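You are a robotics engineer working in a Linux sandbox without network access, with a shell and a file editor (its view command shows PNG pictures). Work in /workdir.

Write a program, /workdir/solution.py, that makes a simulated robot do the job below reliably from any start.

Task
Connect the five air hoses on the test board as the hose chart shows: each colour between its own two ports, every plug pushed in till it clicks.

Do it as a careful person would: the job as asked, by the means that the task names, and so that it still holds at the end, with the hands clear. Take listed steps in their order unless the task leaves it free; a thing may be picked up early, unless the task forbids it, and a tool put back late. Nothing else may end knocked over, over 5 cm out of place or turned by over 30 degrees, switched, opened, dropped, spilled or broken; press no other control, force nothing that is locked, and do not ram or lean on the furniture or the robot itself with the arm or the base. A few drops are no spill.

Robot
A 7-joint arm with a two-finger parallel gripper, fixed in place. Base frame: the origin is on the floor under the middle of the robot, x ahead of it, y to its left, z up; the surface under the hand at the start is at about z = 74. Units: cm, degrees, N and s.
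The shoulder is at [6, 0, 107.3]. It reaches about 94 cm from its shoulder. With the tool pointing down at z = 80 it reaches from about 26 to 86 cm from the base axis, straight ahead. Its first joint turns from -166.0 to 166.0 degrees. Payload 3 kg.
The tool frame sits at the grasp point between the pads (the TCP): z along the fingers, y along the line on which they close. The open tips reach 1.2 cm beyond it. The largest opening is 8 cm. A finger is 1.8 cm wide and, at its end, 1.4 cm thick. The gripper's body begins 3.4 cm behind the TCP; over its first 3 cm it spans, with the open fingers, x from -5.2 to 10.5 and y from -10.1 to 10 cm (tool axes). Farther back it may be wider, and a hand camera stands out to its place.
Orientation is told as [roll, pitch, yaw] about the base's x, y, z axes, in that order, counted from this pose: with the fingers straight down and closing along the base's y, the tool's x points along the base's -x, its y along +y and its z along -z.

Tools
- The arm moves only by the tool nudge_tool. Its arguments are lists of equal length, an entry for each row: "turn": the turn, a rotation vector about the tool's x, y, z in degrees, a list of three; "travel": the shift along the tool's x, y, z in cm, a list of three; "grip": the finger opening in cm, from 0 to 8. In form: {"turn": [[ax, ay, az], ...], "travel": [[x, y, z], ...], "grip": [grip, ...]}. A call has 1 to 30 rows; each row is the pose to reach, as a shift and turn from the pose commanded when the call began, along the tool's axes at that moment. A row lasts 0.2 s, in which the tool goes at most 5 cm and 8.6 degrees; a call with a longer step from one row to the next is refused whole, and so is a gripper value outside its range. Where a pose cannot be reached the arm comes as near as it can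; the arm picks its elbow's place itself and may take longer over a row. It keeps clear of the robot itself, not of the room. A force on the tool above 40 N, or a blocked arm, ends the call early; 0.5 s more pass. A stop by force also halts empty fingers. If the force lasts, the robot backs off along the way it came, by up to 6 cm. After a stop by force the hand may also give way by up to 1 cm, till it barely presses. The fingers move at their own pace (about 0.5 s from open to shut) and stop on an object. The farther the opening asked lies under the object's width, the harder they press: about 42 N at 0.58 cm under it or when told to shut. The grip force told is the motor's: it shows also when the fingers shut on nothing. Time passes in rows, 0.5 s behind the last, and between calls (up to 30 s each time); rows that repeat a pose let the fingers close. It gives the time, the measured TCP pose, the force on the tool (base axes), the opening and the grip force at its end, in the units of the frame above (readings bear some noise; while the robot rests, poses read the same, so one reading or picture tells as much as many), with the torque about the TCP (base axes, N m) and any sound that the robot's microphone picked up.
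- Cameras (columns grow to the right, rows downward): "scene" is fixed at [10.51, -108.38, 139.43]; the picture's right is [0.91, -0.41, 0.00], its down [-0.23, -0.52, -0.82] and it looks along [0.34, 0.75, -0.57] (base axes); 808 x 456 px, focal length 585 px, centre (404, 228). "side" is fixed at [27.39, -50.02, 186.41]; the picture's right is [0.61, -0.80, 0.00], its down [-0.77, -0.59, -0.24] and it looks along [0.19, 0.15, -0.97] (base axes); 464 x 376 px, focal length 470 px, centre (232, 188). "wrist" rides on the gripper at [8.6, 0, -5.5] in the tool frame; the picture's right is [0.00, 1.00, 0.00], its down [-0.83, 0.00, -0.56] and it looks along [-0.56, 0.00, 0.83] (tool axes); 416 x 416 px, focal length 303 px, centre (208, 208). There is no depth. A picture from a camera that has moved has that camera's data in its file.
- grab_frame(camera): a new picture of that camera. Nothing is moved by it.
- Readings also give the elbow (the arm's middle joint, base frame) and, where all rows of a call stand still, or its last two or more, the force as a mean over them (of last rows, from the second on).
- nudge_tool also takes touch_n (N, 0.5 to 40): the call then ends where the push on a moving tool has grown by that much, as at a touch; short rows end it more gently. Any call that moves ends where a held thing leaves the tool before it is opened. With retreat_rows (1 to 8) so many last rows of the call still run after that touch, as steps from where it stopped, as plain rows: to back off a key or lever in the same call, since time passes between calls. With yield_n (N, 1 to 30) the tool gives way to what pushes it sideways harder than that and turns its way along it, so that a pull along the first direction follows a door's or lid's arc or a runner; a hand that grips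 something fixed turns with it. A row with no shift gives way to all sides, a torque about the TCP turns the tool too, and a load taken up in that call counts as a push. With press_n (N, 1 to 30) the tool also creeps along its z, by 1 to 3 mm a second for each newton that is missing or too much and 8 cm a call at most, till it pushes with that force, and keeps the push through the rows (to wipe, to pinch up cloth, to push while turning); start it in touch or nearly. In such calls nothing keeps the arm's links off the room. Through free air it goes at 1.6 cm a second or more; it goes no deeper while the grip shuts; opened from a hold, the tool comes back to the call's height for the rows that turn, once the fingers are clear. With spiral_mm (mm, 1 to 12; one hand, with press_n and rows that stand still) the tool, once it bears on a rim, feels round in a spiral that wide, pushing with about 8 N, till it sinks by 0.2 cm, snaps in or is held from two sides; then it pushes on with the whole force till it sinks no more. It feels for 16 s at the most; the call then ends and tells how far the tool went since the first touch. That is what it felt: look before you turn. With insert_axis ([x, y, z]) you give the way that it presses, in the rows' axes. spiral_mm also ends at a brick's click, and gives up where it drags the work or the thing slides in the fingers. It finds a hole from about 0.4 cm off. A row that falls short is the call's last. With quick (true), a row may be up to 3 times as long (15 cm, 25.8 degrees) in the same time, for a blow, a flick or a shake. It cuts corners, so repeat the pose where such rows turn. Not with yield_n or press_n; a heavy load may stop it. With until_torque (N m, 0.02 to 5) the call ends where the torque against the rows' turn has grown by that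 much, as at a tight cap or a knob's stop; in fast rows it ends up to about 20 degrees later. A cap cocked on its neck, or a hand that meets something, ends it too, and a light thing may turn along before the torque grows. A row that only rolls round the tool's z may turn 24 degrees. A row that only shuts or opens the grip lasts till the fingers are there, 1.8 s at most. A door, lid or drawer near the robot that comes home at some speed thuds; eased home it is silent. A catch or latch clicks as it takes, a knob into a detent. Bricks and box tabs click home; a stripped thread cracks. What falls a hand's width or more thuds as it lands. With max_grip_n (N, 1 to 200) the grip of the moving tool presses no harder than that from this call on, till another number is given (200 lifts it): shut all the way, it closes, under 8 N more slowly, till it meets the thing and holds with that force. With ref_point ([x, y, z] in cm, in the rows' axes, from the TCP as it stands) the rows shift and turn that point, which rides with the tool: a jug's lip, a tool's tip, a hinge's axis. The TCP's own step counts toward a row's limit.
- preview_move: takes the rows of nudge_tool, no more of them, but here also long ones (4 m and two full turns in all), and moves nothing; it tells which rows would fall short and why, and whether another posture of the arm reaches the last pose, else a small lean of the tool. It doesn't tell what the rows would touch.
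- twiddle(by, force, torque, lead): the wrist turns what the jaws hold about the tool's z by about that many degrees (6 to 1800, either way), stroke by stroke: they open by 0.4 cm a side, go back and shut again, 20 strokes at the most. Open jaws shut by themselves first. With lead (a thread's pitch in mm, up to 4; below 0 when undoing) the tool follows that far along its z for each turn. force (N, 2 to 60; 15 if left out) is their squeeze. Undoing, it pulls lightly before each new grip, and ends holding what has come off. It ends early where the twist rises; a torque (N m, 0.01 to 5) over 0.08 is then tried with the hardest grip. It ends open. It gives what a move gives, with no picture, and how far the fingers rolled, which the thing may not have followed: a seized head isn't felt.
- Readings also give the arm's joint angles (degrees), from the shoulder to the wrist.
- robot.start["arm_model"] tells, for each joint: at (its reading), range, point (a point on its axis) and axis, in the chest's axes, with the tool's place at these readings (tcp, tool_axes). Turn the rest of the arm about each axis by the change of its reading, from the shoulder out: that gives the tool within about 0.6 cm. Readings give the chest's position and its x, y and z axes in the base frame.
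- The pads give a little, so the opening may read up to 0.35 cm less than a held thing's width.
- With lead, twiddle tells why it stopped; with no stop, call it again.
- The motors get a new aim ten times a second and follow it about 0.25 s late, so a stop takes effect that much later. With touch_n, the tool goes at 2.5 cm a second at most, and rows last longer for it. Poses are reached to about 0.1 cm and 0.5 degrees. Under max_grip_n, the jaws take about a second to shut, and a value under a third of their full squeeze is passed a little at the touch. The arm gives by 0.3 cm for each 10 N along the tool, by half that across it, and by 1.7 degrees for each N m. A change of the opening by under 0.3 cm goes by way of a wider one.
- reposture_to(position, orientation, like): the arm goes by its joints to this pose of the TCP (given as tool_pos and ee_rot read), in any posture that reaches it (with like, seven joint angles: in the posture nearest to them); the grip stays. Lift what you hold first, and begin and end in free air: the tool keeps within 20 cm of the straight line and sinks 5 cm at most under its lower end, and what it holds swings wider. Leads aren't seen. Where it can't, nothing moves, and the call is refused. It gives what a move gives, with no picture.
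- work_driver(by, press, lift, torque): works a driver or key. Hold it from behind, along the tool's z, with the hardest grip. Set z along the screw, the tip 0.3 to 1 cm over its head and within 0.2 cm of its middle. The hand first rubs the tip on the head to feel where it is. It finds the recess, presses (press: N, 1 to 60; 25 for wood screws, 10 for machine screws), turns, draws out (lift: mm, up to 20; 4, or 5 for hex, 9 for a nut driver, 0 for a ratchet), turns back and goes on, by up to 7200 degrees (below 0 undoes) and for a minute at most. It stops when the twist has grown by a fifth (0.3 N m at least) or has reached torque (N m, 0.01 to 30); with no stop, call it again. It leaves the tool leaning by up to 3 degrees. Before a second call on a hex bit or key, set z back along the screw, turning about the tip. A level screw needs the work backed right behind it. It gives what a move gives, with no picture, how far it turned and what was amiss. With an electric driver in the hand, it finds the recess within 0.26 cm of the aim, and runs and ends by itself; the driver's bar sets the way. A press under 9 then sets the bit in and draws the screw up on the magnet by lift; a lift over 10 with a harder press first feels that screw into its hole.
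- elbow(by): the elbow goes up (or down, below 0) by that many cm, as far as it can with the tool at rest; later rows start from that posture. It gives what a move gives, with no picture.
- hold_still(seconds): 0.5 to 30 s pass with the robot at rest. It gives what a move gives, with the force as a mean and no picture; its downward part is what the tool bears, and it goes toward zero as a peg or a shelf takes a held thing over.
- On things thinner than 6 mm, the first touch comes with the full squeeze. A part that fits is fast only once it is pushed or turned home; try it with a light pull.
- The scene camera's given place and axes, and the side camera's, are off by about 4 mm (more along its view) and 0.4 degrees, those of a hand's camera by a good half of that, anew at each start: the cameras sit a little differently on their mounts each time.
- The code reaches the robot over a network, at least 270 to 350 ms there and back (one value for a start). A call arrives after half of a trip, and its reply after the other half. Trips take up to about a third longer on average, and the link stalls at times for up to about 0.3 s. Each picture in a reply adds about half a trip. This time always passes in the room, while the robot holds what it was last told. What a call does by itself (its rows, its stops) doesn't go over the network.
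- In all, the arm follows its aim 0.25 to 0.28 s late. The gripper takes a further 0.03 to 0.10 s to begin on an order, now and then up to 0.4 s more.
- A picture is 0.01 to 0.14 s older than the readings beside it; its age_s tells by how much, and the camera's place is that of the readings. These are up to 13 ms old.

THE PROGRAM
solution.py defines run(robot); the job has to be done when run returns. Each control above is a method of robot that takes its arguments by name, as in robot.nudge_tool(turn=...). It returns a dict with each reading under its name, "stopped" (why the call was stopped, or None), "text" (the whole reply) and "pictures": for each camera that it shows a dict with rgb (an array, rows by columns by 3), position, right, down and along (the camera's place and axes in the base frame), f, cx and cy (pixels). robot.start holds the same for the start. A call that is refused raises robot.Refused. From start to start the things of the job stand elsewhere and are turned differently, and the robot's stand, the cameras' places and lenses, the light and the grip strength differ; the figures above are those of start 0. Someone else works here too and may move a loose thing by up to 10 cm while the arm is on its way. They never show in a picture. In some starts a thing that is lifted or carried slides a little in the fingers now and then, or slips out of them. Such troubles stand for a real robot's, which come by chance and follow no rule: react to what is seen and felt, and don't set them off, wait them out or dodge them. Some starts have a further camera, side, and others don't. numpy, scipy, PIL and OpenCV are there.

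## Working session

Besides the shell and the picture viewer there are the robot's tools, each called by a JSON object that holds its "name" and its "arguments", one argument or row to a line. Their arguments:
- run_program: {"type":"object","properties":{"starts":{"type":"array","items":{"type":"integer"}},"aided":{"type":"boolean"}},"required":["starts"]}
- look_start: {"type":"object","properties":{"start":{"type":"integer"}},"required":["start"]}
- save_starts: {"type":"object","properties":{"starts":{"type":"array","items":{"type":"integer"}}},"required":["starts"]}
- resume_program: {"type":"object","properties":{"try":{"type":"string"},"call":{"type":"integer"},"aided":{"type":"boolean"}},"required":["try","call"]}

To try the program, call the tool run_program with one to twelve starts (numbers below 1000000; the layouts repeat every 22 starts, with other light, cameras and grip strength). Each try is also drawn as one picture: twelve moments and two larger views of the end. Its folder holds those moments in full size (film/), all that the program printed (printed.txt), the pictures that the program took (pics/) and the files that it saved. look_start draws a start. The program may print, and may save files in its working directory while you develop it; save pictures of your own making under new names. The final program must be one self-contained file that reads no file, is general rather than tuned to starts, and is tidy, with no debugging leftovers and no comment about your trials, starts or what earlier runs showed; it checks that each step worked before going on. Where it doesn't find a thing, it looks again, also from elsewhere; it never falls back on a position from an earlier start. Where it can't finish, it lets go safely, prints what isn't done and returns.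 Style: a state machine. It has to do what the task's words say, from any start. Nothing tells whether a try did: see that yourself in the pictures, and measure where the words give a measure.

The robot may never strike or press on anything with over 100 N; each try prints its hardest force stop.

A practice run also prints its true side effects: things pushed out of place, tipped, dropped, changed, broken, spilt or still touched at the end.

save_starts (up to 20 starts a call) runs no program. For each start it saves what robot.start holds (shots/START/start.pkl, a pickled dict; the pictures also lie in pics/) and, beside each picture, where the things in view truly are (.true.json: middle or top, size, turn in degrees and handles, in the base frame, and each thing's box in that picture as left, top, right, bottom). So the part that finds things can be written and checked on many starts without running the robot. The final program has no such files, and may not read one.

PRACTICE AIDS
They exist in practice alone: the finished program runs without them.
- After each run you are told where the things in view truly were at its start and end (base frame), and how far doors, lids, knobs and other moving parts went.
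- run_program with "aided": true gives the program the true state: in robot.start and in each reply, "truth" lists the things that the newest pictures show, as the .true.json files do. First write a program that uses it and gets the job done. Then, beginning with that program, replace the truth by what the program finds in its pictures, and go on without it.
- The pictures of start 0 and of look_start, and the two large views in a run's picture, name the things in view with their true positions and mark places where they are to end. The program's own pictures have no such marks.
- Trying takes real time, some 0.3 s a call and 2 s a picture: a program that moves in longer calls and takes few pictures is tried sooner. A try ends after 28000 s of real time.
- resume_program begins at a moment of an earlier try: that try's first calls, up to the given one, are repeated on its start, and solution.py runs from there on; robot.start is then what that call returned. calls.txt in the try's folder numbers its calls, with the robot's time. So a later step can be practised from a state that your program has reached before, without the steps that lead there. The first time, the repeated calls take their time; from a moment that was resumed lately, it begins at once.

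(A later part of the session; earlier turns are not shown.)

```bash
cd /workdir/dev; cat p7_job.py | head -520
```

```text
# -------------------------------------------------------- the state machine

ALL_SPOTS = ((6, -30), (24, -28), (20, 4), (27, 34), (9, 36))
FAR_SPOTS = ((-6, 40), (-6, 12), (-6, -18), (-4, -44), (16, -46), (36, -36), (34, 42))


def log(*words, **more):
    pass


class Job:
    """Each state is a method that acts, checks the result and returns the next state."""

    MAX_SETBACKS = 7  # for one port
    MAX_SHIFTS = 4

    def __init__(self, robot):
        self.arm = Arm(robot)
        self.room = Room()
        self.planner = Planner(self.arm, self.room)
        self.white = None  # the plate's colour, once the board is found
        self.step = None
        self.setbacks = Counter()  # by step
        self.shifts = Counter()  # by step
        self.misses = []  # where grasps have failed
        self.bystanders = {}  # by port, the plugs that lay about before a hose was plugged in there
        self.pops = 0  # of those heard, how many have been looked into
        self.in_the_way = None  # the step of a hose that has to be moved off another's plug
        self.approach = None
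        self.rests = []  # not empty while a hose is only being moved to a better place
        self.onward = []  # the way on from the grasp
        self.held = None  # the grasp, while the fingers hold something
        self.seat = Seat()

    def run(self):
        state = self.find_board
        while state is not None:
            log("==", state.__name__, self.arm.reply["time"], self.step and self.step.port)
            try:
                state = state()
            except Setback as setback:
                print("%s: %s" % (self.step.port if self.step else "board", setback))
                log("SETBACK", setback, scene=True)
                self.setbacks[self.step] += 1
                state = self.put_aside if self.holding and state != self.put_aside else self.withdraw

    # ---- moving and looking

    @property
    def seated(self):
        return self.room.standing

    @property
    def holding(self):
        return self.held is not None and (0.08 if self.held.plug.lead else 0.25) < self.arm.width < 2

    def go(self, path, speed, **options):
        """Moves along a path; what the fingers hold has to stay in them."""
        self.arm.go(path, speed, **options)
        if self.held and not self.holding:
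            raise Setback("the hose left the fingers")

    def set_down(self, path):
        """Follows a way down to the table, feeling at its end, and notes where the plug lies."""
        self.go(path[:-2], 2.2, rest=1)
        self.arm.follow(path[-2:], 0.5, rest=1, touch_n=4)
        frame, lead = self.arm.aim @ self.held.grip.inverse(), self.held.plug.lead
        ends = [(lead, 0), (lead - HOSE_LENGTH - 2 * FERRULE, 180)]
        for along, turn in ends[:1 if self.planner.tethered(self.step) else 2]:
            place = at_height(frame.apply([along, 0, 0]), LYING_HEIGHT)
            yaw = wrap(bearing(frame.axes[:, 0]) + turn)
            self.planner.loose.append(Plug(self.step.colour, place, yaw, 0, match=0.8))

    def swing_to(self, postures):
        """Takes the arm through free space to the first of some postures that it can get to."""
        arm, planner = self.arm, self.planner
        for goal in postures[:6]:
            for _ in range(2):
                ends = planner.tool_poses(np.array([arm.joints, goal]))
                lowest = min(end.place[2] for end in ends) - 4
                route = next(planner.routes(goal, lowest), None)
                if route is None:
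                    break
                log("  swing", arm.joints.round(), np.round(route), arm.reply["time"])
                if all(map(arm.reposture, route)):
                    return True
        return False

    def travel(self, path, postures=None):
        """Brings the hand through free space to a path's start, ready to follow the path."""
        arm, planner, way = self.arm, self.planner, line(self.arm.aim, path[0])
        if (postures is None and planner.room_from_here(path) > 2 * ENOUGH_ROOM
                and self.room.clearance(way[::2], 8.0, self.room.travel_heights) > 0):
            if arm.follow(way, 3.0 if self.held else 4.2):
                return True
            if arm.reply["stopped"]:
                raise Setback("the arm stopped short: %s" % arm.reply["stopped"])
        return self.swing_to(postures or planner.postures_for(path))

    def look_at(self, target, eye, turn=-105):
        """A picture of a target, with the hand turned so that the arm can hold it."""
        outward = bearing(np.subtract(target, self.planner.shoulder))
        for more in (0, -30, 30, -60, 60, -100, 100):
            pose = looking_pose(eye, target, outward + turn + more)
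            if (self.room.clearance([pose], 8.0, self.room.travel_heights) > 0
                    and self.planner.postures_for([pose]) and self.travel([pose])):
                self.arm.rows([pose], 8.0)
                return [self.arm.look()]
        return []

    def look_down(self, spots):
        """Pictures of spots on the table, each taken as steeply as the arm's reach allows."""
        shoulder, views = self.planner.shoulder, []
        for spot in spots:
            away = spot - shoulder[:2]
            eye = shoulder[:2] + unit(away) * np.clip(np.linalg.norm(away), 36, 64)
            views += self.look_at((*spot, 0), (*eye, 47))
        return views

    def sight(self, view=None):
        return Sighting(view or self.arm.look(), self.white, self.arm.width)

    def survey(self, spots):
        """Looks at some spots, beginning with the nearer end of their row."""
        first, last = (np.linalg.norm(self.arm.aim.place[:2] - spots[k]) for k in (0, -1))
        self.take_in(self.look_down(spots if first < last else spots[::-1]))

    def take_in(self, views):
        """Brings the maps and the list of loose plugs up to date."""
        sightings = [Sighting(view, self.white, 8.0) for view in views]
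        if not sightings:
            raise Setback("found no place to look from")
        self.room.take_in(sightings)
        for sighting in sightings:
            self.room.blank_out(sighting)
        self.room.note_hoses(sightings)
        found = [settled(plug) for colour in HOSE_COLOURS
                 for plug in find_plugs(sightings, colour, lambda place: place[2] < 9)]
        found = [next((old for old in self.planner.loose if old.exact and old.is_at(plug)), plug)
                 for plug in found]
        log("  loose", ["%s %s %d %d %.2f" % (p.colour[0], p.place.round(1), p.yaw, p.pitch, p.match) for p in found])
        self.planner.loose = found + [
            plug for plug in self.planner.loose if not stencil_weights(plug, sightings)
            and all(np.linalg.norm(plug.place - other.place) > 1.5 for other in found)]

    def locate(self, rough, sightings):
        """A plug or a piece of hose as close sightings show it; only the last counts if it moved."""
        self.room.note_hoses(sightings[-1:])
        if rough.lead:
            found = [self.room.hose_near(rough)]
        else:
            found = [nearest_plug(rough, sightings, 0.85) if len(sightings) > 1 else None,
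                     nearest_plug(rough, sightings[-1:], 0.75)]
        if not any(found):
            raise Setback("the %s is no longer there" % rough)
        plug = replace(found[0], exact=True) if found[0] else found[1]
        self.planner.loose = [plug if other is rough else other for other in self.planner.loose]
        return plug

    def measure_grip(self):
        """Looks where the plug sits between the fingers."""
        if not 0.9 < self.arm.width < 1.7:
            raise Setback("the fingers do not hold the plug's body")
        view = replace(self.arm.look(), camera=self.held.grip @ CAMERA_IN_TOOL @ self.arm.mount)
        along, tail = plug_in_fingers(view, colour_maps(view, self.white)[self.step.colour])
        log("  held", along and round(along, 2), tail and round(tail, 2), self.arm.width, truth=("held", self.arm.pose @ self.held.grip.inverse(), self.step.colour))
        if along is None:
            raise Setback("the plug sits badly in the fingers")
        self.seat.along = along
        if tail is not None:
            self.seat.tail = (self.seat.tail + np.clip(0.8 * tail, -0.9, 0.5)) / 2

    # ---- choosing

    def todo(self):
        """The steps that are still to be done, without those of hoses that have been given up."""
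        given_up = {step.colour for step in STEPS if self.setbacks[step] >= self.MAX_SETBACKS}
        return [step for step in STEPS
                if step.port not in self.seated and step.colour not in given_up]

    def hangs_from_partner(self, plug):
        """Whether a loose plug can be the other end of the hose that stands in the partner port."""
        anchor = PORTS[self.step.partner]
        return not any(map(plug.is_at, self.bystanders.get(self.step.partner, ()))) and all(
            np.linalg.norm(piece.place - anchor) < HOSE_LENGTH + 3 - piece.lead
            for piece in [plug] + self.room.trace(plug) if piece.lead < 12)

    def candidates(self):
        """The loose plugs that would do for the present step."""
        step = self.step
        plugs = [plug for plug in self.planner.loose
                 if plug.colour == step.colour and plug.match > 0.75]
        if self.planner.tethered(step):
            def strain(plug):
                away = (plug.place - PORTS[step.partner])[:2]
                return (abs(np.linalg.norm(away) - TRAIL_LENGTH) / 8 + 5 * (1 - plug.match)
                        + abs(wrap(plug.yaw - bearing(away))) / 45 + len(self.room.trace(plug)) / 6)

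            return sorted(filter(self.hangs_from_partner, plugs), key=strain)[:1]
        if len(plugs) > 2 and self.setbacks[step] < 2:
            # Of two like hoses, first take the one that lies where loose ends will land.
            sides = [plug.place[1] - 17 * plug.axis[1] for plug in plugs]
            return [plug for plug, side in zip(plugs, sides) if side > max(sides) - 15]
        return plugs

    def searches(self):
        """Rows of spots at which to look for the plug: where it should be, then everywhere."""
        plugs = self.candidates()
        if plugs:
            ends = [max(plugs, key=lambda plug: side * plug.place[1]).place[:2] for side in (1, -1)]
            yield [ends[0] + [-5, 0], (ends[0] + ends[1]) / 2 + [5, 0], ends[1] + [-5, 0]][
                :2 if len(plugs) == 1 else 3]
        yield ALL_SPOTS
        yield FAR_SPOTS

    def misses_at(self, plug):
        return sum(np.linalg.norm(plug.place - miss) < 2 for miss in self.misses)

    def plan_to_fetch(self, plugs):
        """The best approach to one of some plugs that lets the hand push it into its port."""
        plans = [self.planner.fetch(self.step, plug) for plug in plugs if self.misses_at(plug) < 2]
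        return min(filter(None, plans), default=None,
                   key=lambda plan: plan.cost + 8 * self.misses_at(plan.grasp.plug))

    def plan_to_shift(self, plugs, rests):
        """The best approach to a plug or its hose from which it can be laid in a better place."""
        planner = self.planner
        pieces = plugs + [piece for plug in plugs if not planner.tethered(self.step)
                          for piece in self.room.trace(plug)[:12 if len(plugs) > 1 else None]]
        grasps = [grasp for piece in pieces for grasp in planner.grasps_to_shift(piece)[:6]]
        for grasp in grasps:
            grasp.cost += 8 * self.misses_at(grasp.plug)
        grasps.sort(key=lambda grasp: grasp.cost)
        return planner.approach(grasps, lambda grasp: planner.ways_off(self.step, grasp, rests))

    def hose_across(self, grasp):
        """The step of another hose that a grasp would catch too and that can be moved, or None."""
        if grasp.pinches and self.planner.tethered(self.step) and self.step is self.todo()[0]:
            near = self.room.around(grasp.plug.place, 3.0)
            for step in self.todo():
                if (step.colour != self.step.colour and (self.room.hoses[step.colour] & near).any()
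                        and self.shifts[step] < self.MAX_SHIFTS):
                    return step
        return None

    def choose_grasp(self, plug):
        """A grasp of a plug under the hand, and a way on, that the arm can follow as it stands."""
        planner, options = self.planner, []
        grasps = planner.grasps_to_shift(plug) if self.rests else planner.grasps_for(self.step, plug)
        for grasp in grasps[:10]:
            if self.arm.aim.distance_to(grasp.hover)[1] > 40 or any(
                    cost < grasp.cost - 9 for cost, _, _ in options):
                continue
            ways = (planner.ways_off(self.step, grasp, self.rests) if self.rests
                    else planner.ways_on(self.step, grasp))
            for rank, way in zip(range(8), ways):
                room = planner.room_from_here(line(grasp.hover, grasp.pose) + way)
                if room > ENOUGH_ROOM / 2:
                    options.append((grasp.cost + rank - min(room, 10), grasp, way))
                if room > 10:
                    break
        if not options:
            raise Setback("cannot get at the %s" % plug)
        return min(options, key=lambda option: option[0])[1:]

    # ---- states

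    def find_board(self):
        """Finds the board roughly in the fixed camera, then exactly with the hand's."""
        arm = self.arm
        arm.set_board(Pose(np.zeros(3), np.eye(3)))
        arm.set_board(sight_board(arm.look("scene"))[0])
        self.room.tall = self.room.within(26, 64, -68, 68)
        self.room.set_standing([])
        arm.follow(self.planner.way_out())
        views = (self.look_at((0, 0, 5), (-2, -2, 37), -165)
                 + self.look_at((0, 8, 5), (-1, 10, 24), -115)
                 + self.look_at((0, -6, 5), (6, -12, 24), -70))
        close, views = len(views), views + self.look_down(ALL_SPOTS)
        board, mount, agreeing = calibrate(views) if views else (None, None, 0)
        log("  calibration", len(views), agreeing, board.place.round(2), mount.place.round(2))
        if agreeing < 15:
            raise Setback("did not find the board's ports")
        arm.set_board(arm.board @ board)
        arm.mount = mount
        views = [replace(view, camera=board.inverse() @ view.camera @ mount) for view in views]
        self.white = plate_white(views)
        self.take_in(views[close:])
        return self.next_step

    def next_step(self):
        """Picks the next plug to be pushed in, or goes on to check the board."""
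        if self.white is None:
            return self.find_board if self.setbacks[None] < 3 else self.finish
        if self.todo() and self.arm.pops == self.pops:
            self.step, self.in_the_way = self.in_the_way or self.todo()[0], None
            return self.find_plug
        self.step, self.pops = None, self.arm.pops
        return self.check_board if self.setbacks[None] < self.MAX_SETBACKS else self.finish

    def find_plug(self):
        """Looks for the plug to be taken next and plans how to get at it."""
        due = self.step is self.todo()[0]  # otherwise its hose is only in the way
        for spots in self.searches():
            self.survey(spots)
            plugs = self.candidates()
            self.approach, self.rests = self.plan_to_fetch(plugs if due else []), []
            if plugs and self.shifts[self.step] < self.MAX_SHIFTS and (
                    not self.approach or self.approach.grasp.pinches):
                rests = self.planner.rests(self.step)
                shift = self.plan_to_shift(plugs, rests)
                if shift and not (self.approach and shift.grasp.pinches):
                    self.approach, self.rests = shift, rests
            log("  plan", [str(plug) for plug in plugs], self.approach and (str(self.approach.grasp.plug), round(self.approach.cost, 1), self.approach.grasp.cost), [str(rest) for rest in self.rests[:1]])
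            if self.approach:
                return self.inspect
            if not due:
                self.shifts[self.step] = self.MAX_SHIFTS
                return self.next_step
        self.setbacks[self.step] += 2
        raise Setback("found no %s plug that the hand can get at" % self.step.colour)

    def inspect(self):
        """Comes down over the plug and measures it from close by, from two sides."""
        approach, plug, sightings = self.approach, self.approach.grasp.plug, []
        self.misses.append(plug.place)
        if not self.travel(approach.legs[0], [approach.joints]):
            raise Setback("found no way for the arm")
        for leg in approach.legs:
            self.go(leg, 3.5, opening=5.0, rest=2)
            sightings.append(self.sight())
        for _ in range(3):
            plug = self.locate(plug, sightings)
            log("  close", plug.place.round(2), round(plug.yaw, 1), round(plug.pitch, 1), round(plug.match, 2), plug.lead, plug.exact, truth=("plug", plug_pose(plug.place, plug.yaw, plug.pitch), plug.colour))
            approach.grasp, self.onward = self.choose_grasp(plug)
            if plug.exact or self.arm.aim.distance_to(approach.grasp.hover)[0] < 1.0:
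                break
            self.go([approach.grasp.hover], 2.0, rest=3)
            sightings = [self.sight()]
        log("  grasp", approach.grasp.cost, approach.grasp.sink, approach.grasp.roll, np.degrees(np.arccos(approach.grasp.grip.axes[0, 2])).round(), approach.grasp.grip.place, approach.grasp.grip.axes[:, 1].round(1), approach.grasp.opening)
        self.in_the_way = self.hose_across(approach.grasp)
        if self.in_the_way:
            log("  in the way", self.in_the_way.colour)
            self.misses.pop()
            return self.withdraw
        return self.take

    def take(self):
        """Closes the fingers on the plug, or on the hose."""
        arm, grasp = self.arm, self.approach.grasp
        near = grasp.pose.shifted((grasp.hover.place - grasp.pose.place) * 0.4)
        goal = grasp.pose.shifted(-0.12 * UP * (grasp.plug.lead > 0))
        self.go(line(arm.aim, grasp.hover, near), 2.0, opening=grasp.opening, rest=2)
        arm.follow([goal], 0.45, rest=1, touch_n=6)
        log("  down", round(arm.pose.distance_to(goal)[0], 2), arm.force.round(1))
        if arm.pose.distance_to(goal)[0] > 0.3:
            raise Setback("the fingers met something on their way to the %s" % grasp.plug)
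        if grasp.plug.lead and arm.force[2] > 1.2:  # the fingertips must not scrape the table
            arm.rows([arm.pose.shifted(0.08 * UP)] * 2)
        arm.set_opening(0.0)
        self.held = replace(grasp, sink=0.0, grip=grasp.frame.inverse()
                            @ grasp.pose.shifted(UP * grasp.sink / 2))
        self.seat = Seat(tail=-0.25 if grasp.plug.pitch > 8 else 0.05)
        log("  width", arm.width, arm.reply["grip_force"])
        if not self.holding:
            raise Setback("the fingers missed the %s" % grasp.plug)
        if not self.rests:
            self.measure_grip()
        return self.carry

    def carry(self):
        """Lifts the plug and brings it over its port, or on toward a better place."""
        step, planner = self.step, self.planner
        if self.rests and planner.tethered(step):
            self.set_down(self.onward)
        else:
            self.go(self.onward[:-1], 2.5, rest=2)
        self.misses.pop()
        planner.loose = [plug for plug in planner.loose if plug is not self.held.plug]
        if self.rests:
            self.shifts[step] += 1
            return self.withdraw if planner.tethered(step) else self.put_aside
        if not planner.tethered(step):
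            lay = planner.way_to_lay(step, self.seat.grip(self.held.grip))
            if lay is None or not self.travel(lay[0]):
                raise Setback("found no way to the port")
            path, rest = lay
            log("  lay", rest, rest.yaw)
            self.go(path[:-1], 2.2, rest=2)
            self.bystanders[step.port] = planner.loose
            planner.loose = planner.loose + [replace(rest, match=1.0)]
        return self.push

    def put_aside(self):
        """Lays the held hose on the table: back if it is plugged in, else where it can be fetched."""
        step, planner, here = self.step, self.planner, self.arm.aim
        if planner.tethered(step):
            gone = np.argmin([here.distance_to(pose)[0] for pose in self.onward[:-1]])
            if gone > 1:
                self.set_down(self.onward[gone::-1])
            return self.withdraw
        ways = planner.ways_to_lie(step, self.held, self.rests or planner.rests(step))
        self.go(planner.way_up(CARRY_HEIGHT), 2.5)
        path = next(filter(planner.postures_for, ways), None)
        if not (path and self.travel(path)):
            path = planner.way_to_table()
        if path is None:
            raise Setback("found no place to put the hose down")
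        self.set_down(path)
        return self.withdraw

    def push(self):
        """Pushes the plug in till it clicks; each miss tells something about its seat."""
        arm, seat, top = self.arm, self.seat, PORTS[self.step.port]
        lean = bearing((arm.aim @ self.held.grip.inverse()).axes[:, 2])
        tips, tilts, tilt = cycle((0.45, -0.9, 0.45)), cycle((-0.5, 0.5, 0.0)), 0.0
        for _ in range(7):
            self.measure_grip()
            grip = self.planner.grip_at_port(
                self.step, self.held.grip, replace(seat, tail=seat.tail + tilt), lean)
            self.go([plug_pose(top + UP * HOVER, lean, 90) @ grip], 1.0, rest=2)
            down = (-UP @ arm.aim.axes).tolist()
            arm.rows([arm.aim] * 3, press_n=16, spiral_mm=4, insert_axis=down)
            at = (arm.pose @ grip.inverse()).place - top
            aside = at @ heading(lean)
            log("  pushed", at.round(2), "aside %.2f tip %.2f tail %.2f" % (aside, seat.tip, seat.tail + tilt), arm.heard("snap"), arm.force.round(1), arm.reply["time"])
            if arm.heard("snap"):
                return self.let_go
            if at[2] > TIP - 0.25:  # the tip stayed on the rim
                seat.tip += next(tips)
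            elif at[2] < SEATED_HEIGHT + 0.08 or np.linalg.norm(at[:2]) > 0.62:  # it slid off
                seat.tip += 0.45 * np.sign(aside)
            else:  # it found the hole, but the plug is tilted
                arm.rows([arm.aim] * 8, press_n=21, insert_axis=down)
                log("  again", ((arm.pose @ grip.inverse()).place - top).round(2), arm.heard("snap"), arm.force.round(1), arm.reply["time"])
                if arm.heard("snap"):
                    return self.let_go
                seat.tip -= aside
                tilt = next(tilts) if abs(aside) < 0.2 else 0.0
            self.go([arm.aim.shifted(UP * (HOVER + 1.2 - at[2]))], 1.0, rest=2)
            if abs(seat.tip) > 1.5:
                break
        raise Setback("the plug did not go in")

    def let_go(self):
        """Opens the fingers, draws back and looks whether the plug stands in its port."""
        arm, step = self.arm, self.step
        arm.set_opening(NARROW + 0.3)
        self.held = None
        self.room.set_standing(self.seated + [step.port])
        path = self.planner.way_out()
        arm.follow(path[:5], 2.0, rest=1)
        arm.set_opening(5.0)
        plug = standing_plug(step, [self.sight()])
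        log("  stands", (plug.place - PORTS[step.port]).round(2), round(plug.match, 2), truth=("plug", plug_pose(plug.place, 0, 90), plug.colour))
        self.go(path[4:] or path, 3.0)
        log("  out", scene=True)
        return self.next_step if plug.match > 0.6 else self.check_board

    def withdraw(self):
        """Lets go and brings the hand up into free space."""
        self.arm.set_opening(max(WIDE, min(self.arm.opening, 5.0)))
        self.held = None
        for _ in range(2):
            if self.arm.follow(self.planner.way_out(), 2.5):
                break
        log("  out", scene=True)
        return self.next_step

    def check_board(self):
        """Looks whether every plug that was pushed in still stands in its port."""
        doubtful = [step for step in STEPS if step.port in self.seated]
        for eyes in (((20, -18, 42), (20, 22, 42)), ((0, -34, 40), (2, 38, 40))):
            if doubtful:
                sightings = [self.sight(view) for eye in eyes
                             for view in self.look_at((0, 0.2 * eye[1], 6), eye, -60)]
                plugs = [max((standing_plug(step, [sighting]) for sighting in sightings),
                             key=lambda plug: plug.match) for step in doubtful]
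                log("  check", [(step.port, round(plug.place[2] - PORTS[step.port][2], 2), round(plug.match, 2)) for step, plug in zip(doubtful, plugs)])
                doubtful = [step for step, plug in zip(doubtful, plugs) if plug.match < 0.6]
        for step in doubtful:
            print("%s: the plug is not in its port" % step.port)
            self.setbacks[step] += 1
            self.room.set_standing([port for port in self.seated if port != step.port])
        return self.next_step if self.todo() else self.finish

    def finish(self):
        """Tells how far the job got."""
        missing = [step.port for step in STEPS if step.port not in self.seated]
        print("Not done: no plug in " + ", ".join(missing) if missing
              else "All five hoses are connected.")
        return None


def run(robot):
    Job(robot).run()
```

```bash
cd /workdir/dev; cat p1_geometry.py p2_arm.py
```

```text
"""Connects the five air hoses of the test board as the hose chart shows.

Lengths are in cm and angles in degrees.  Once the board is found, everything
is told in the board's frame: its origin is on the table under the middle of
the plate, x points away from the robot and y toward the AIR manifold.
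"""
from collections import Counter
from dataclasses import dataclass, replace
from itertools import cycle, product

import cv2
import numpy as np
from scipy import ndimage
from scipy.optimize import least_squares
from scipy.spatial.transform import Rotation

# ------------------------------------------------------------------ the job


@dataclass(frozen=True)
class Step:
    """One plug to be pushed in.

    The hand leans toward one of the given bearings at the port.  If the hose's other plug
    is still loose, it is laid down toward one of the trails, where it can be picked up.
    """
    colour: str
    port: str
    partner: str  # the port for the hose's other plug
    leans: tuple
    trails: tuple = ()


# The hose chart, in an order that leaves the hand room at every port.
STEPS = [
    Step("yellow", "PUSHER IN", "PUSH B", (65, 55, 75, 40, 25), (-78, -84, -72, -92)),
    Step("green", "LIFT UP", "LIFT A", (70, 60, 80, 45, 30), (-92, -86, -97, -80)),
    Step("blue", "LIFT P", "AIR 2", (-95, -105, -85, -70), (25, 32, 18, 40, 10)),
    Step("blue", "AIR 2", "LIFT P", (20, 0, 45, 70, 90, -20)),
    Step("green", "LIFT A", "LIFT UP", (0, -10, 10, -25, -40)),
    Step("red", "PUSHER OUT", "PUSH A", (60, 50, 40, 25), (-54, -48, -60, -66, -72)),
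    Step("blue", "AIR 1", "PUSH P", (-80, -70, -90, -60), (48, 42, 55, 35, 62)),
    Step("blue", "PUSH P", "AIR 1", (0, -20, -40, 15, -55)),
    Step("red", "PUSH A", "PUSHER OUT", (0, -10, 10, -25, -40)),
    Step("yellow", "PUSH B", "PUSHER IN", (0, -10, 10, -25)),
]
HOSE_COLOURS = ("blue", "green", "yellow", "red")
TABLE_Z = 74.0
PLATE = (10.0, 23.0, 0.6)  # half width, half length, height
PORTS = {  # middle of each port's top
    "AIR 1": (5.0, 18.5, 4.83), "AIR 2": (-4.5, 18.5, 4.83),
    "PUSH P": (5.0, 10.5, 5.23), "PUSH A": (5.0, 6.0, 5.23), "PUSH B": (5.0, 1.5, 5.23),
    "LIFT P": (-4.5, 10.5, 5.23), "LIFT A": (-4.5, 6.0, 5.23),
    "PUSHER OUT": (5.0, -8.3, 5.63), "PUSHER IN": (5.0, -15.7, 5.63),
    "LIFT UP": (-4.5, -9.3, 5.63),
}
PORTS = {name: np.array(top) for name, top in PORTS.items()}
BLOCKS = [  # x from, x to, y from, y to, height
    (-7.5, 7.5, 17.0, 20.0, 3.3), (-0.7, 0.7, 20.0, 22.0, 2.6),
    (-5.8, -3.2, 1.4, 12.2, 3.8), (3.7, 6.3, -3.1, 12.2, 3.8),
    (-6.1, -2.9, -14.3, -7.7, 4.1), (-5.4, -3.6, -19.0, -14.3, 3.3),
    (3.4, 6.6, -17.3, -6.7, 4.1), (4.1, 5.9, -22.0, -17.3, 3.3),
]
BUTTONS = [(-4.5, 2.7, 4.1), (5.0, -1.8, 4.1)]
CHART_HEIGHT, CHART_SLOPE = 27.0, 2.3
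LOOP_HEIGHT = 21.0  # of a connected hose
STUB_HEIGHT = 13.0  # up to here a hose stands stiffly over its port
PORT_RADIUS = 0.8

# A plug, along its axis from the middle of its coloured body.
BODY_HALF, BODY_RADIUS, TIP, FERRULE = 1.2, 0.72, 2.3, 2.1
HOSE_LENGTH, HOSE_RADIUS = 30.6, 0.25
LYING_HEIGHT = 0.65  # of a plug's middle over what it lies on
SEATED_HEIGHT = 1.27  # of a latched plug's middle over its port

UP = np.array([0.0, 0.0, 1.0])

# ----------------------------------------------------------------- geometry


def unit(vector):
    vector = np.asarray(vector, float)
    return vector / np.linalg.norm(vector)


def wrap(angle):
    return (angle + 180.0) % 360.0 - 180.0


def spin(axis, angle):
    """Rotation matrices about x, y or z (0, 1, 2) for one or many angles."""
    angle = np.radians(angle)
    cos, sin = np.cos(angle), np.sin(angle)
    i, j = (axis + 1) % 3, (axis + 2) % 3
    matrix = np.zeros(np.shape(angle) + (3, 3))
    matrix[..., axis, axis] = 1.0
    matrix[..., i, i] = matrix[..., j, j] = cos
    matrix[..., j, i], matrix[..., i, j] = sin, -sin
    return matrix


def heading(yaw):
    return spin(2, yaw)[:, 0]


def at_height(place, height):
    return np.array([place[0], place[1], height], float)


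def bearing(vector):
    return float(np.degrees(np.arctan2(vector[1], vector[0])))


@dataclass
class Pose:
    place: np.ndarray
    axes: np.ndarray  # as columns

    def __matmul__(self, other):
        return Pose(self.apply(other.place), self.axes @ other.axes)

    def apply(self, points):
        return np.asarray(points) @ self.axes.T + self.place

    def inverse(self):
        return Pose(-self.place @ self.axes, self.axes.T)

    def shifted(self, shift):
        return Pose(self.place + shift, self.axes)

    def step_to(self, other):
        """The shift and the rotation vector to another pose, in this pose's axes."""
        turn = Rotation.from_matrix(self.axes.T @ other.axes).as_rotvec(degrees=True)
        return (other.place - self.place) @ self.axes, turn

    def stepped(self, shift, turn):
        return self @ Pose(shift, Rotation.from_rotvec(turn, degrees=True).as_matrix())

    def distance_to(self, other):
        return tuple(np.linalg.norm(part) for part in self.step_to(other))


def line(*poses):
    """Closely spaced poses along straight legs through the given ones."""
    path = [poses[0]]
    for start, end in zip(poses, poses[1:]):
        shift, turn = start.step_to(end)
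        count = int(max(np.linalg.norm(shift) / 1.5, np.linalg.norm(turn) / 4)) + 1
        path += [start.stepped(shift * k / count, turn * k / count) for k in range(1, count + 1)]
    return path


def plug_pose(place, yaw, pitch, roll=0.0):
    """A plug's frame: x toward its tip, which dips by pitch; z toward the hand."""
    return Pose(np.array(place, float), spin(2, yaw) @ spin(1, pitch) @ spin(0, roll))


def grip_pose(slant, depth=0.96, along=-0.45, skew=0.0):
    """The tool in a plug's frame, with the fingers at slant to the plug's axis."""
    return Pose(np.array([along, 0.0, depth]), spin(1, 90.0 + slant) @ spin(2, 180.0 + skew))


@dataclass
class Seat:
    """How a held plug sits: how much farther ahead than aimed at, how much nearer its ends are."""
    along: float = 0.0
    tip: float = 0.08
    tail: float = 0.0

    def grip(self, aimed):
        pitch = np.degrees(np.arctan2(self.tail - self.tip, TIP + FERRULE))
        middle = (self.tip * FERRULE + self.tail * TIP) / (TIP + FERRULE)
        return plug_pose([self.along, 0.0, middle], 0.0, pitch).inverse() @ aimed


CAMERA_IN_TOOL = Pose(np.array([8.6, 0.0, -5.5]), spin(1, -34.0) @ spin(2, 90.0))


def looking_pose(eye, target, yaw):
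    """The tool's pose that puts its camera at eye, facing target, picture's top toward yaw."""
    along = unit(np.subtract(target, eye))
    right = unit(np.cross(along, heading(yaw)))
    camera = Pose(np.array(eye, float), np.column_stack([right, np.cross(along, right), along]))
    return camera @ CAMERA_IN_TOOL.inverse()


def looking_down(x, y, z, yaw):
    return looking_pose((x, y, z), (x, y, 0.0), yaw)


# --------------------------------------------------------------- kinematics


class Kinematics:
    """The seven-joint arm, in the base frame."""

    AXES = (2, 1, 2, 1, 2, 1, 2)
    LINKS = np.array([[0, 0, 0], [0, 0, 0], [0, 0, 31.6], [8.25, 0, 0],
                      [-8.25, 0, 38.4], [0, 0, 0], [-8.8, 0, 0]])
    HAND_LENGTH = 20.7

    def __init__(self, start):
        model = start["arm_model"]
        self.limits = np.array(model["range"], float)
        self.limits[3] = 33.0, 168.0  # from nearly stretched to nearly meeting the base
        self.limits[5, 1] = 140.0  # farther, the hand meets the forearm
        self.shoulder = np.add(start["chest position"], model["point"][1])

    def margin(self, joints):
        return np.minimum(joints - self.limits[:, 0], self.limits[:, 1] - joints).min(-1)

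    def chain(self, joints):
        """For rows of joint angles: the tool's places and axes, the joints' places and axes."""
        place, axes = np.tile(self.shoulder, (len(joints), 1)), np.eye(3)
        points, directions = [], []
        for axis, link, angle in zip(self.AXES, self.LINKS, joints.T):
            place = place + axes @ link
            axes = axes @ spin(axis, angle)
            points.append(place)
            directions.append(axes[..., axis])
        tool = place + axes[..., 2] * self.HAND_LENGTH
        return tool, axes, np.stack(points, 1), np.stack(directions, 1)

    def bulges(self, joints):
        """The middles of balls that cover the arm from the elbow to the wrist."""
        _, _, points, directions = self.chain(joints)
        elbow, wrist, roll = points[:, 3], points[:, 4], points[:, 6]
        hinge, forearm, side, hand = np.moveaxis(directions[:, 3:], 1, 0)
        return np.stack([elbow + 5 * hinge, elbow - 5 * hinge, wrist - 22 * forearm,
                         wrist - 11 * forearm + 4 * side, wrist + side, wrist + 7.5 * side,
                         roll - 3 * hand, roll + 2 * hand], 1)

    def postures(self, pose):
        """Postures that reach a pose, solved for a range of angles of the last joint."""
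        upper, fore = self.LINKS[2] + self.LINKS[3], self.LINKS[4]
        q7 = np.arange(self.limits[6, 0] + 2, self.limits[6, 1], 5.0)
        axes6 = pose.axes @ spin(2, -q7)
        reach = pose.place - axes6 @ (self.LINKS[6] + UP * self.HAND_LENGTH) - self.shoulder
        with np.errstate(invalid="ignore"):
            bend = np.arccos(((reach ** 2).sum(1) - upper @ upper - fore @ fore)
                             / (2 * np.linalg.norm(upper) * np.linalg.norm(fore)))
            q4 = np.degrees(bend + np.arctan2(upper[0], upper[2]) - np.arctan2(fore[0], fore[2]))
            in4 = spin(1, -q4) @ upper + fore
            in6 = np.einsum("nij,ni->nj", axes6, reach)
            roll = np.degrees(np.arcsin(-in6[:, 1] / in4[:, 0]))
        found = []
        for q5 in (roll, 180.0 - roll):
            q6 = np.degrees(np.arctan2(in4[:, 0] * np.cos(np.radians(q5)), in4[:, 2])
                            - np.arctan2(in6[:, 0], in6[:, 2]))
            axes3 = axes6 @ spin(1, -q6) @ spin(2, -q5) @ spin(1, -q4)
            for sign in (1, -1):
                q1 = np.degrees(np.arctan2(sign * axes3[:, 1, 2], sign * axes3[:, 0, 2]))
                q2 = np.degrees(sign * np.arccos(np.clip(axes3[:, 2, 2], -1, 1)))
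                q3 = np.degrees(np.arctan2(sign * axes3[:, 2, 1], -sign * axes3[:, 2, 0]))
                found.append(np.column_stack([q1, q2, q3, q4, wrap(q5), wrap(q6), q7]))
        found = np.vstack(found)
        found = found[np.isfinite(found).all(1)]
        return found[self.margin(found) > 1]

    def track(self, joints, path):
        """The postures that the arm's controller goes through along a path, for rows of
        starting postures, and for each the least room that its joints have on the way."""
        history, room = [], self.margin(joints)
        for pose in path:
            before = joints
            for _ in range(2):
                place, axes, points, directions = self.chain(joints)
                turn = Rotation.from_matrix(pose.axes @ axes.swapaxes(1, 2)).as_rotvec()
                error = np.hstack([(pose.place - place) / 50, turn])
                rates = np.concatenate([np.cross(directions, place[:, None] - points) / 50,
                                        directions], 2)
                weights = np.linalg.solve(rates.swapaxes(1, 2) @ rates + 1e-4 * np.eye(6),
                                          error[..., None])
                joints = joints + np.degrees(rates @ weights)[..., 0]
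            haste = abs(joints - before).max(1)
            room = np.minimum.reduce([room, self.margin(joints), 2 * (25 - haste),
                                      30 - 1000 * abs(error).max(1)])
            history.append(joints)
        return np.array(history), room


# ---------------------------------------------------------------- the robot

FINGERS_DOWN = np.diag([-1.0, 1.0, -1.0])


class Setback(Exception):
    """A step did not work out; the state machine decides how to go on."""


@dataclass
class View:
    """A picture with the pose of its camera (x right, y down, z along the view)."""
    rgb: np.ndarray
    camera: Pose
    focal: float
    middle: np.ndarray

    @classmethod
    def of(cls, picture):
        axes = np.column_stack([picture["right"], picture["down"], picture["along"]])
        camera = Pose(np.array(picture["position"], float), Rotation.from_matrix(axes).as_matrix())
        return cls(np.asarray(picture["rgb"]), camera, picture["f"],
                   np.array([picture["cx"], picture["cy"]]) - 0.5)

    def project(self, points):
        seen = self.camera.inverse().apply(points)
        return seen[..., :2] / np.maximum(seen[..., 2:], 1e-3) * self.focal + self.middle

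    def sample(self, image, points, outside=0):
        """What an image of this view holds at a two-dimensional array of points."""
        pixels = np.clip(self.project(points), -9, 9999).astype(np.float32)
        return cv2.remap(image, pixels[..., 0], pixels[..., 1], cv2.INTER_LINEAR,
                         borderValue=[outside] * 3)

    def ray(self, pixel):
        return self.camera.axes @ np.append((pixel - self.middle) / self.focal, 1.0)

    def on_level(self, pixel, height):
        ray = self.ray(pixel)
        return self.camera.place + ray * (height - self.camera.place[2]) / ray[2]


class Arm:
    """Moves the tool through poses of the board's frame and keeps the last readings."""

    def __init__(self, robot):
        self.robot = robot
        self.reply = robot.start
        self.kinematics = Kinematics(robot.start)
        self.board = Pose(np.zeros(3), np.eye(3))  # in the base frame
        self.mount = Pose(np.zeros(3), np.eye(3))  # the hand camera, seen from its given pose
        self.opening = float(np.clip(self.reply["gripper_width"], 0, 8))
        self.aim = self.pose
        self.pops = 0

    def set_board(self, board):
        self.aim = board.inverse() @ self.board @ self.aim
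        self.board = board

    @property
    def pose(self):
        axes = Rotation.from_euler("xyz", self.reply["ee_rot"], degrees=True).as_matrix()
        return self.board.inverse() @ Pose(np.array(self.reply["tool_pos"]), axes @ FINGERS_DOWN)

    @property
    def joints(self):
        return np.array(self.reply["joint angles"])

    @property
    def width(self):
        return self.reply["gripper_width"]

    @property
    def force(self):
        return np.array(self.reply.get("mean force", self.reply["ft_force"])) @ self.board.axes

    def heard(self, sound):
        return any(row.startswith("heard") and sound in row
                   for row in self.reply["text"].splitlines())

    def look(self, camera="wrist"):
        view = View.of(self.robot.grab_frame(camera=camera)["pictures"][camera])
        pose = self.board.inverse() @ view.camera
        return replace(view, camera=pose @ self.mount if camera == "wrist" else pose)

    def rows(self, poses, opening=None, **options):
        """One call of nudge_tool; tells whether it ran to its end."""
        if opening is not None:
            self.opening = opening
        steps = [self.aim.step_to(pose) for pose in poses]
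        self.reply = self.robot.nudge_tool(
            turn=[turn.tolist() for _, turn in steps], travel=[shift.tolist() for shift, _ in steps],
            grip=[self.opening] * len(poses), **options)
        self.pops += self.heard("pop")
        off, askew = self.pose.distance_to(poses[-1])
        done = not self.reply["stopped"] and off < 1.8 and askew < 4.0
        deflected = done and "press_n" not in options and np.linalg.norm(self.force) > 2.5
        self.aim = poses[-1] if deflected else self.pose
        return done

    def follow(self, path, speed=4.2, opening=None, rest=0, **options):
        """Goes along closely spaced poses at speed (cm a row), easing in and out."""
        path = line(self.aim, path[0]) + path[1:]
        rate = min(7.5, 2.5 * speed)
        legs = [max(far / speed, turn / rate, 1e-6) for far, turn in
                (a.distance_to(b) for a, b in zip(path, path[1:]))]
        marks = np.concatenate([[0], np.cumsum(legs)])
        paces = np.ones(int(marks[-1]) + 2)
        paces[[0, -1]] = 0.5
        poses = []
        for at in np.interp(np.cumsum(paces) / paces.sum() * marks[-1], marks, range(len(path))):
            k = min(int(at), len(path) - 2)
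            shift, turn = path[k].step_to(path[k + 1])
            poses.append(path[k].stepped(shift * (at - k), turn * (at - k)))
        poses += [path[-1]] * rest
        return all(self.rows(poses[first:first + 30], opening, **options)
                   for first in range(0, len(poses) - 1, 29))

    def go(self, path, speed=4.2, **options):
        """As follow, for a way that has to be free."""
        if not self.follow(path if isinstance(path, list) else [path], speed, **options):
            raise Setback("the arm stopped short: %s" % (self.reply["stopped"] or "out of reach"))

    def set_opening(self, opening):
        self.rows([self.aim] * 3, opening)

    def reposture(self, joints, splits=2):
        """Swings to a posture, in parts if need be; tells whether it got there."""
        (place,), (axes,), _, _ = self.kinematics.chain(joints[None])
        angles = Rotation.from_matrix(axes @ FINGERS_DOWN).as_euler("xyz", degrees=True)
        try:
            self.reply = self.robot.reposture_to(
                position=place.tolist(), orientation=angles.tolist(), like=joints.tolist())
        except self.robot.Refused:
            return splits > 0 and all(self.reposture(part, splits - 1)
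                                      for part in ((self.joints + joints) / 2, joints))
        self.pops += self.heard("pop")
        self.aim = self.pose
        if self.reply["stopped"]:
            raise Setback("the arm stopped short: %s" % self.reply["stopped"])
        return True
```

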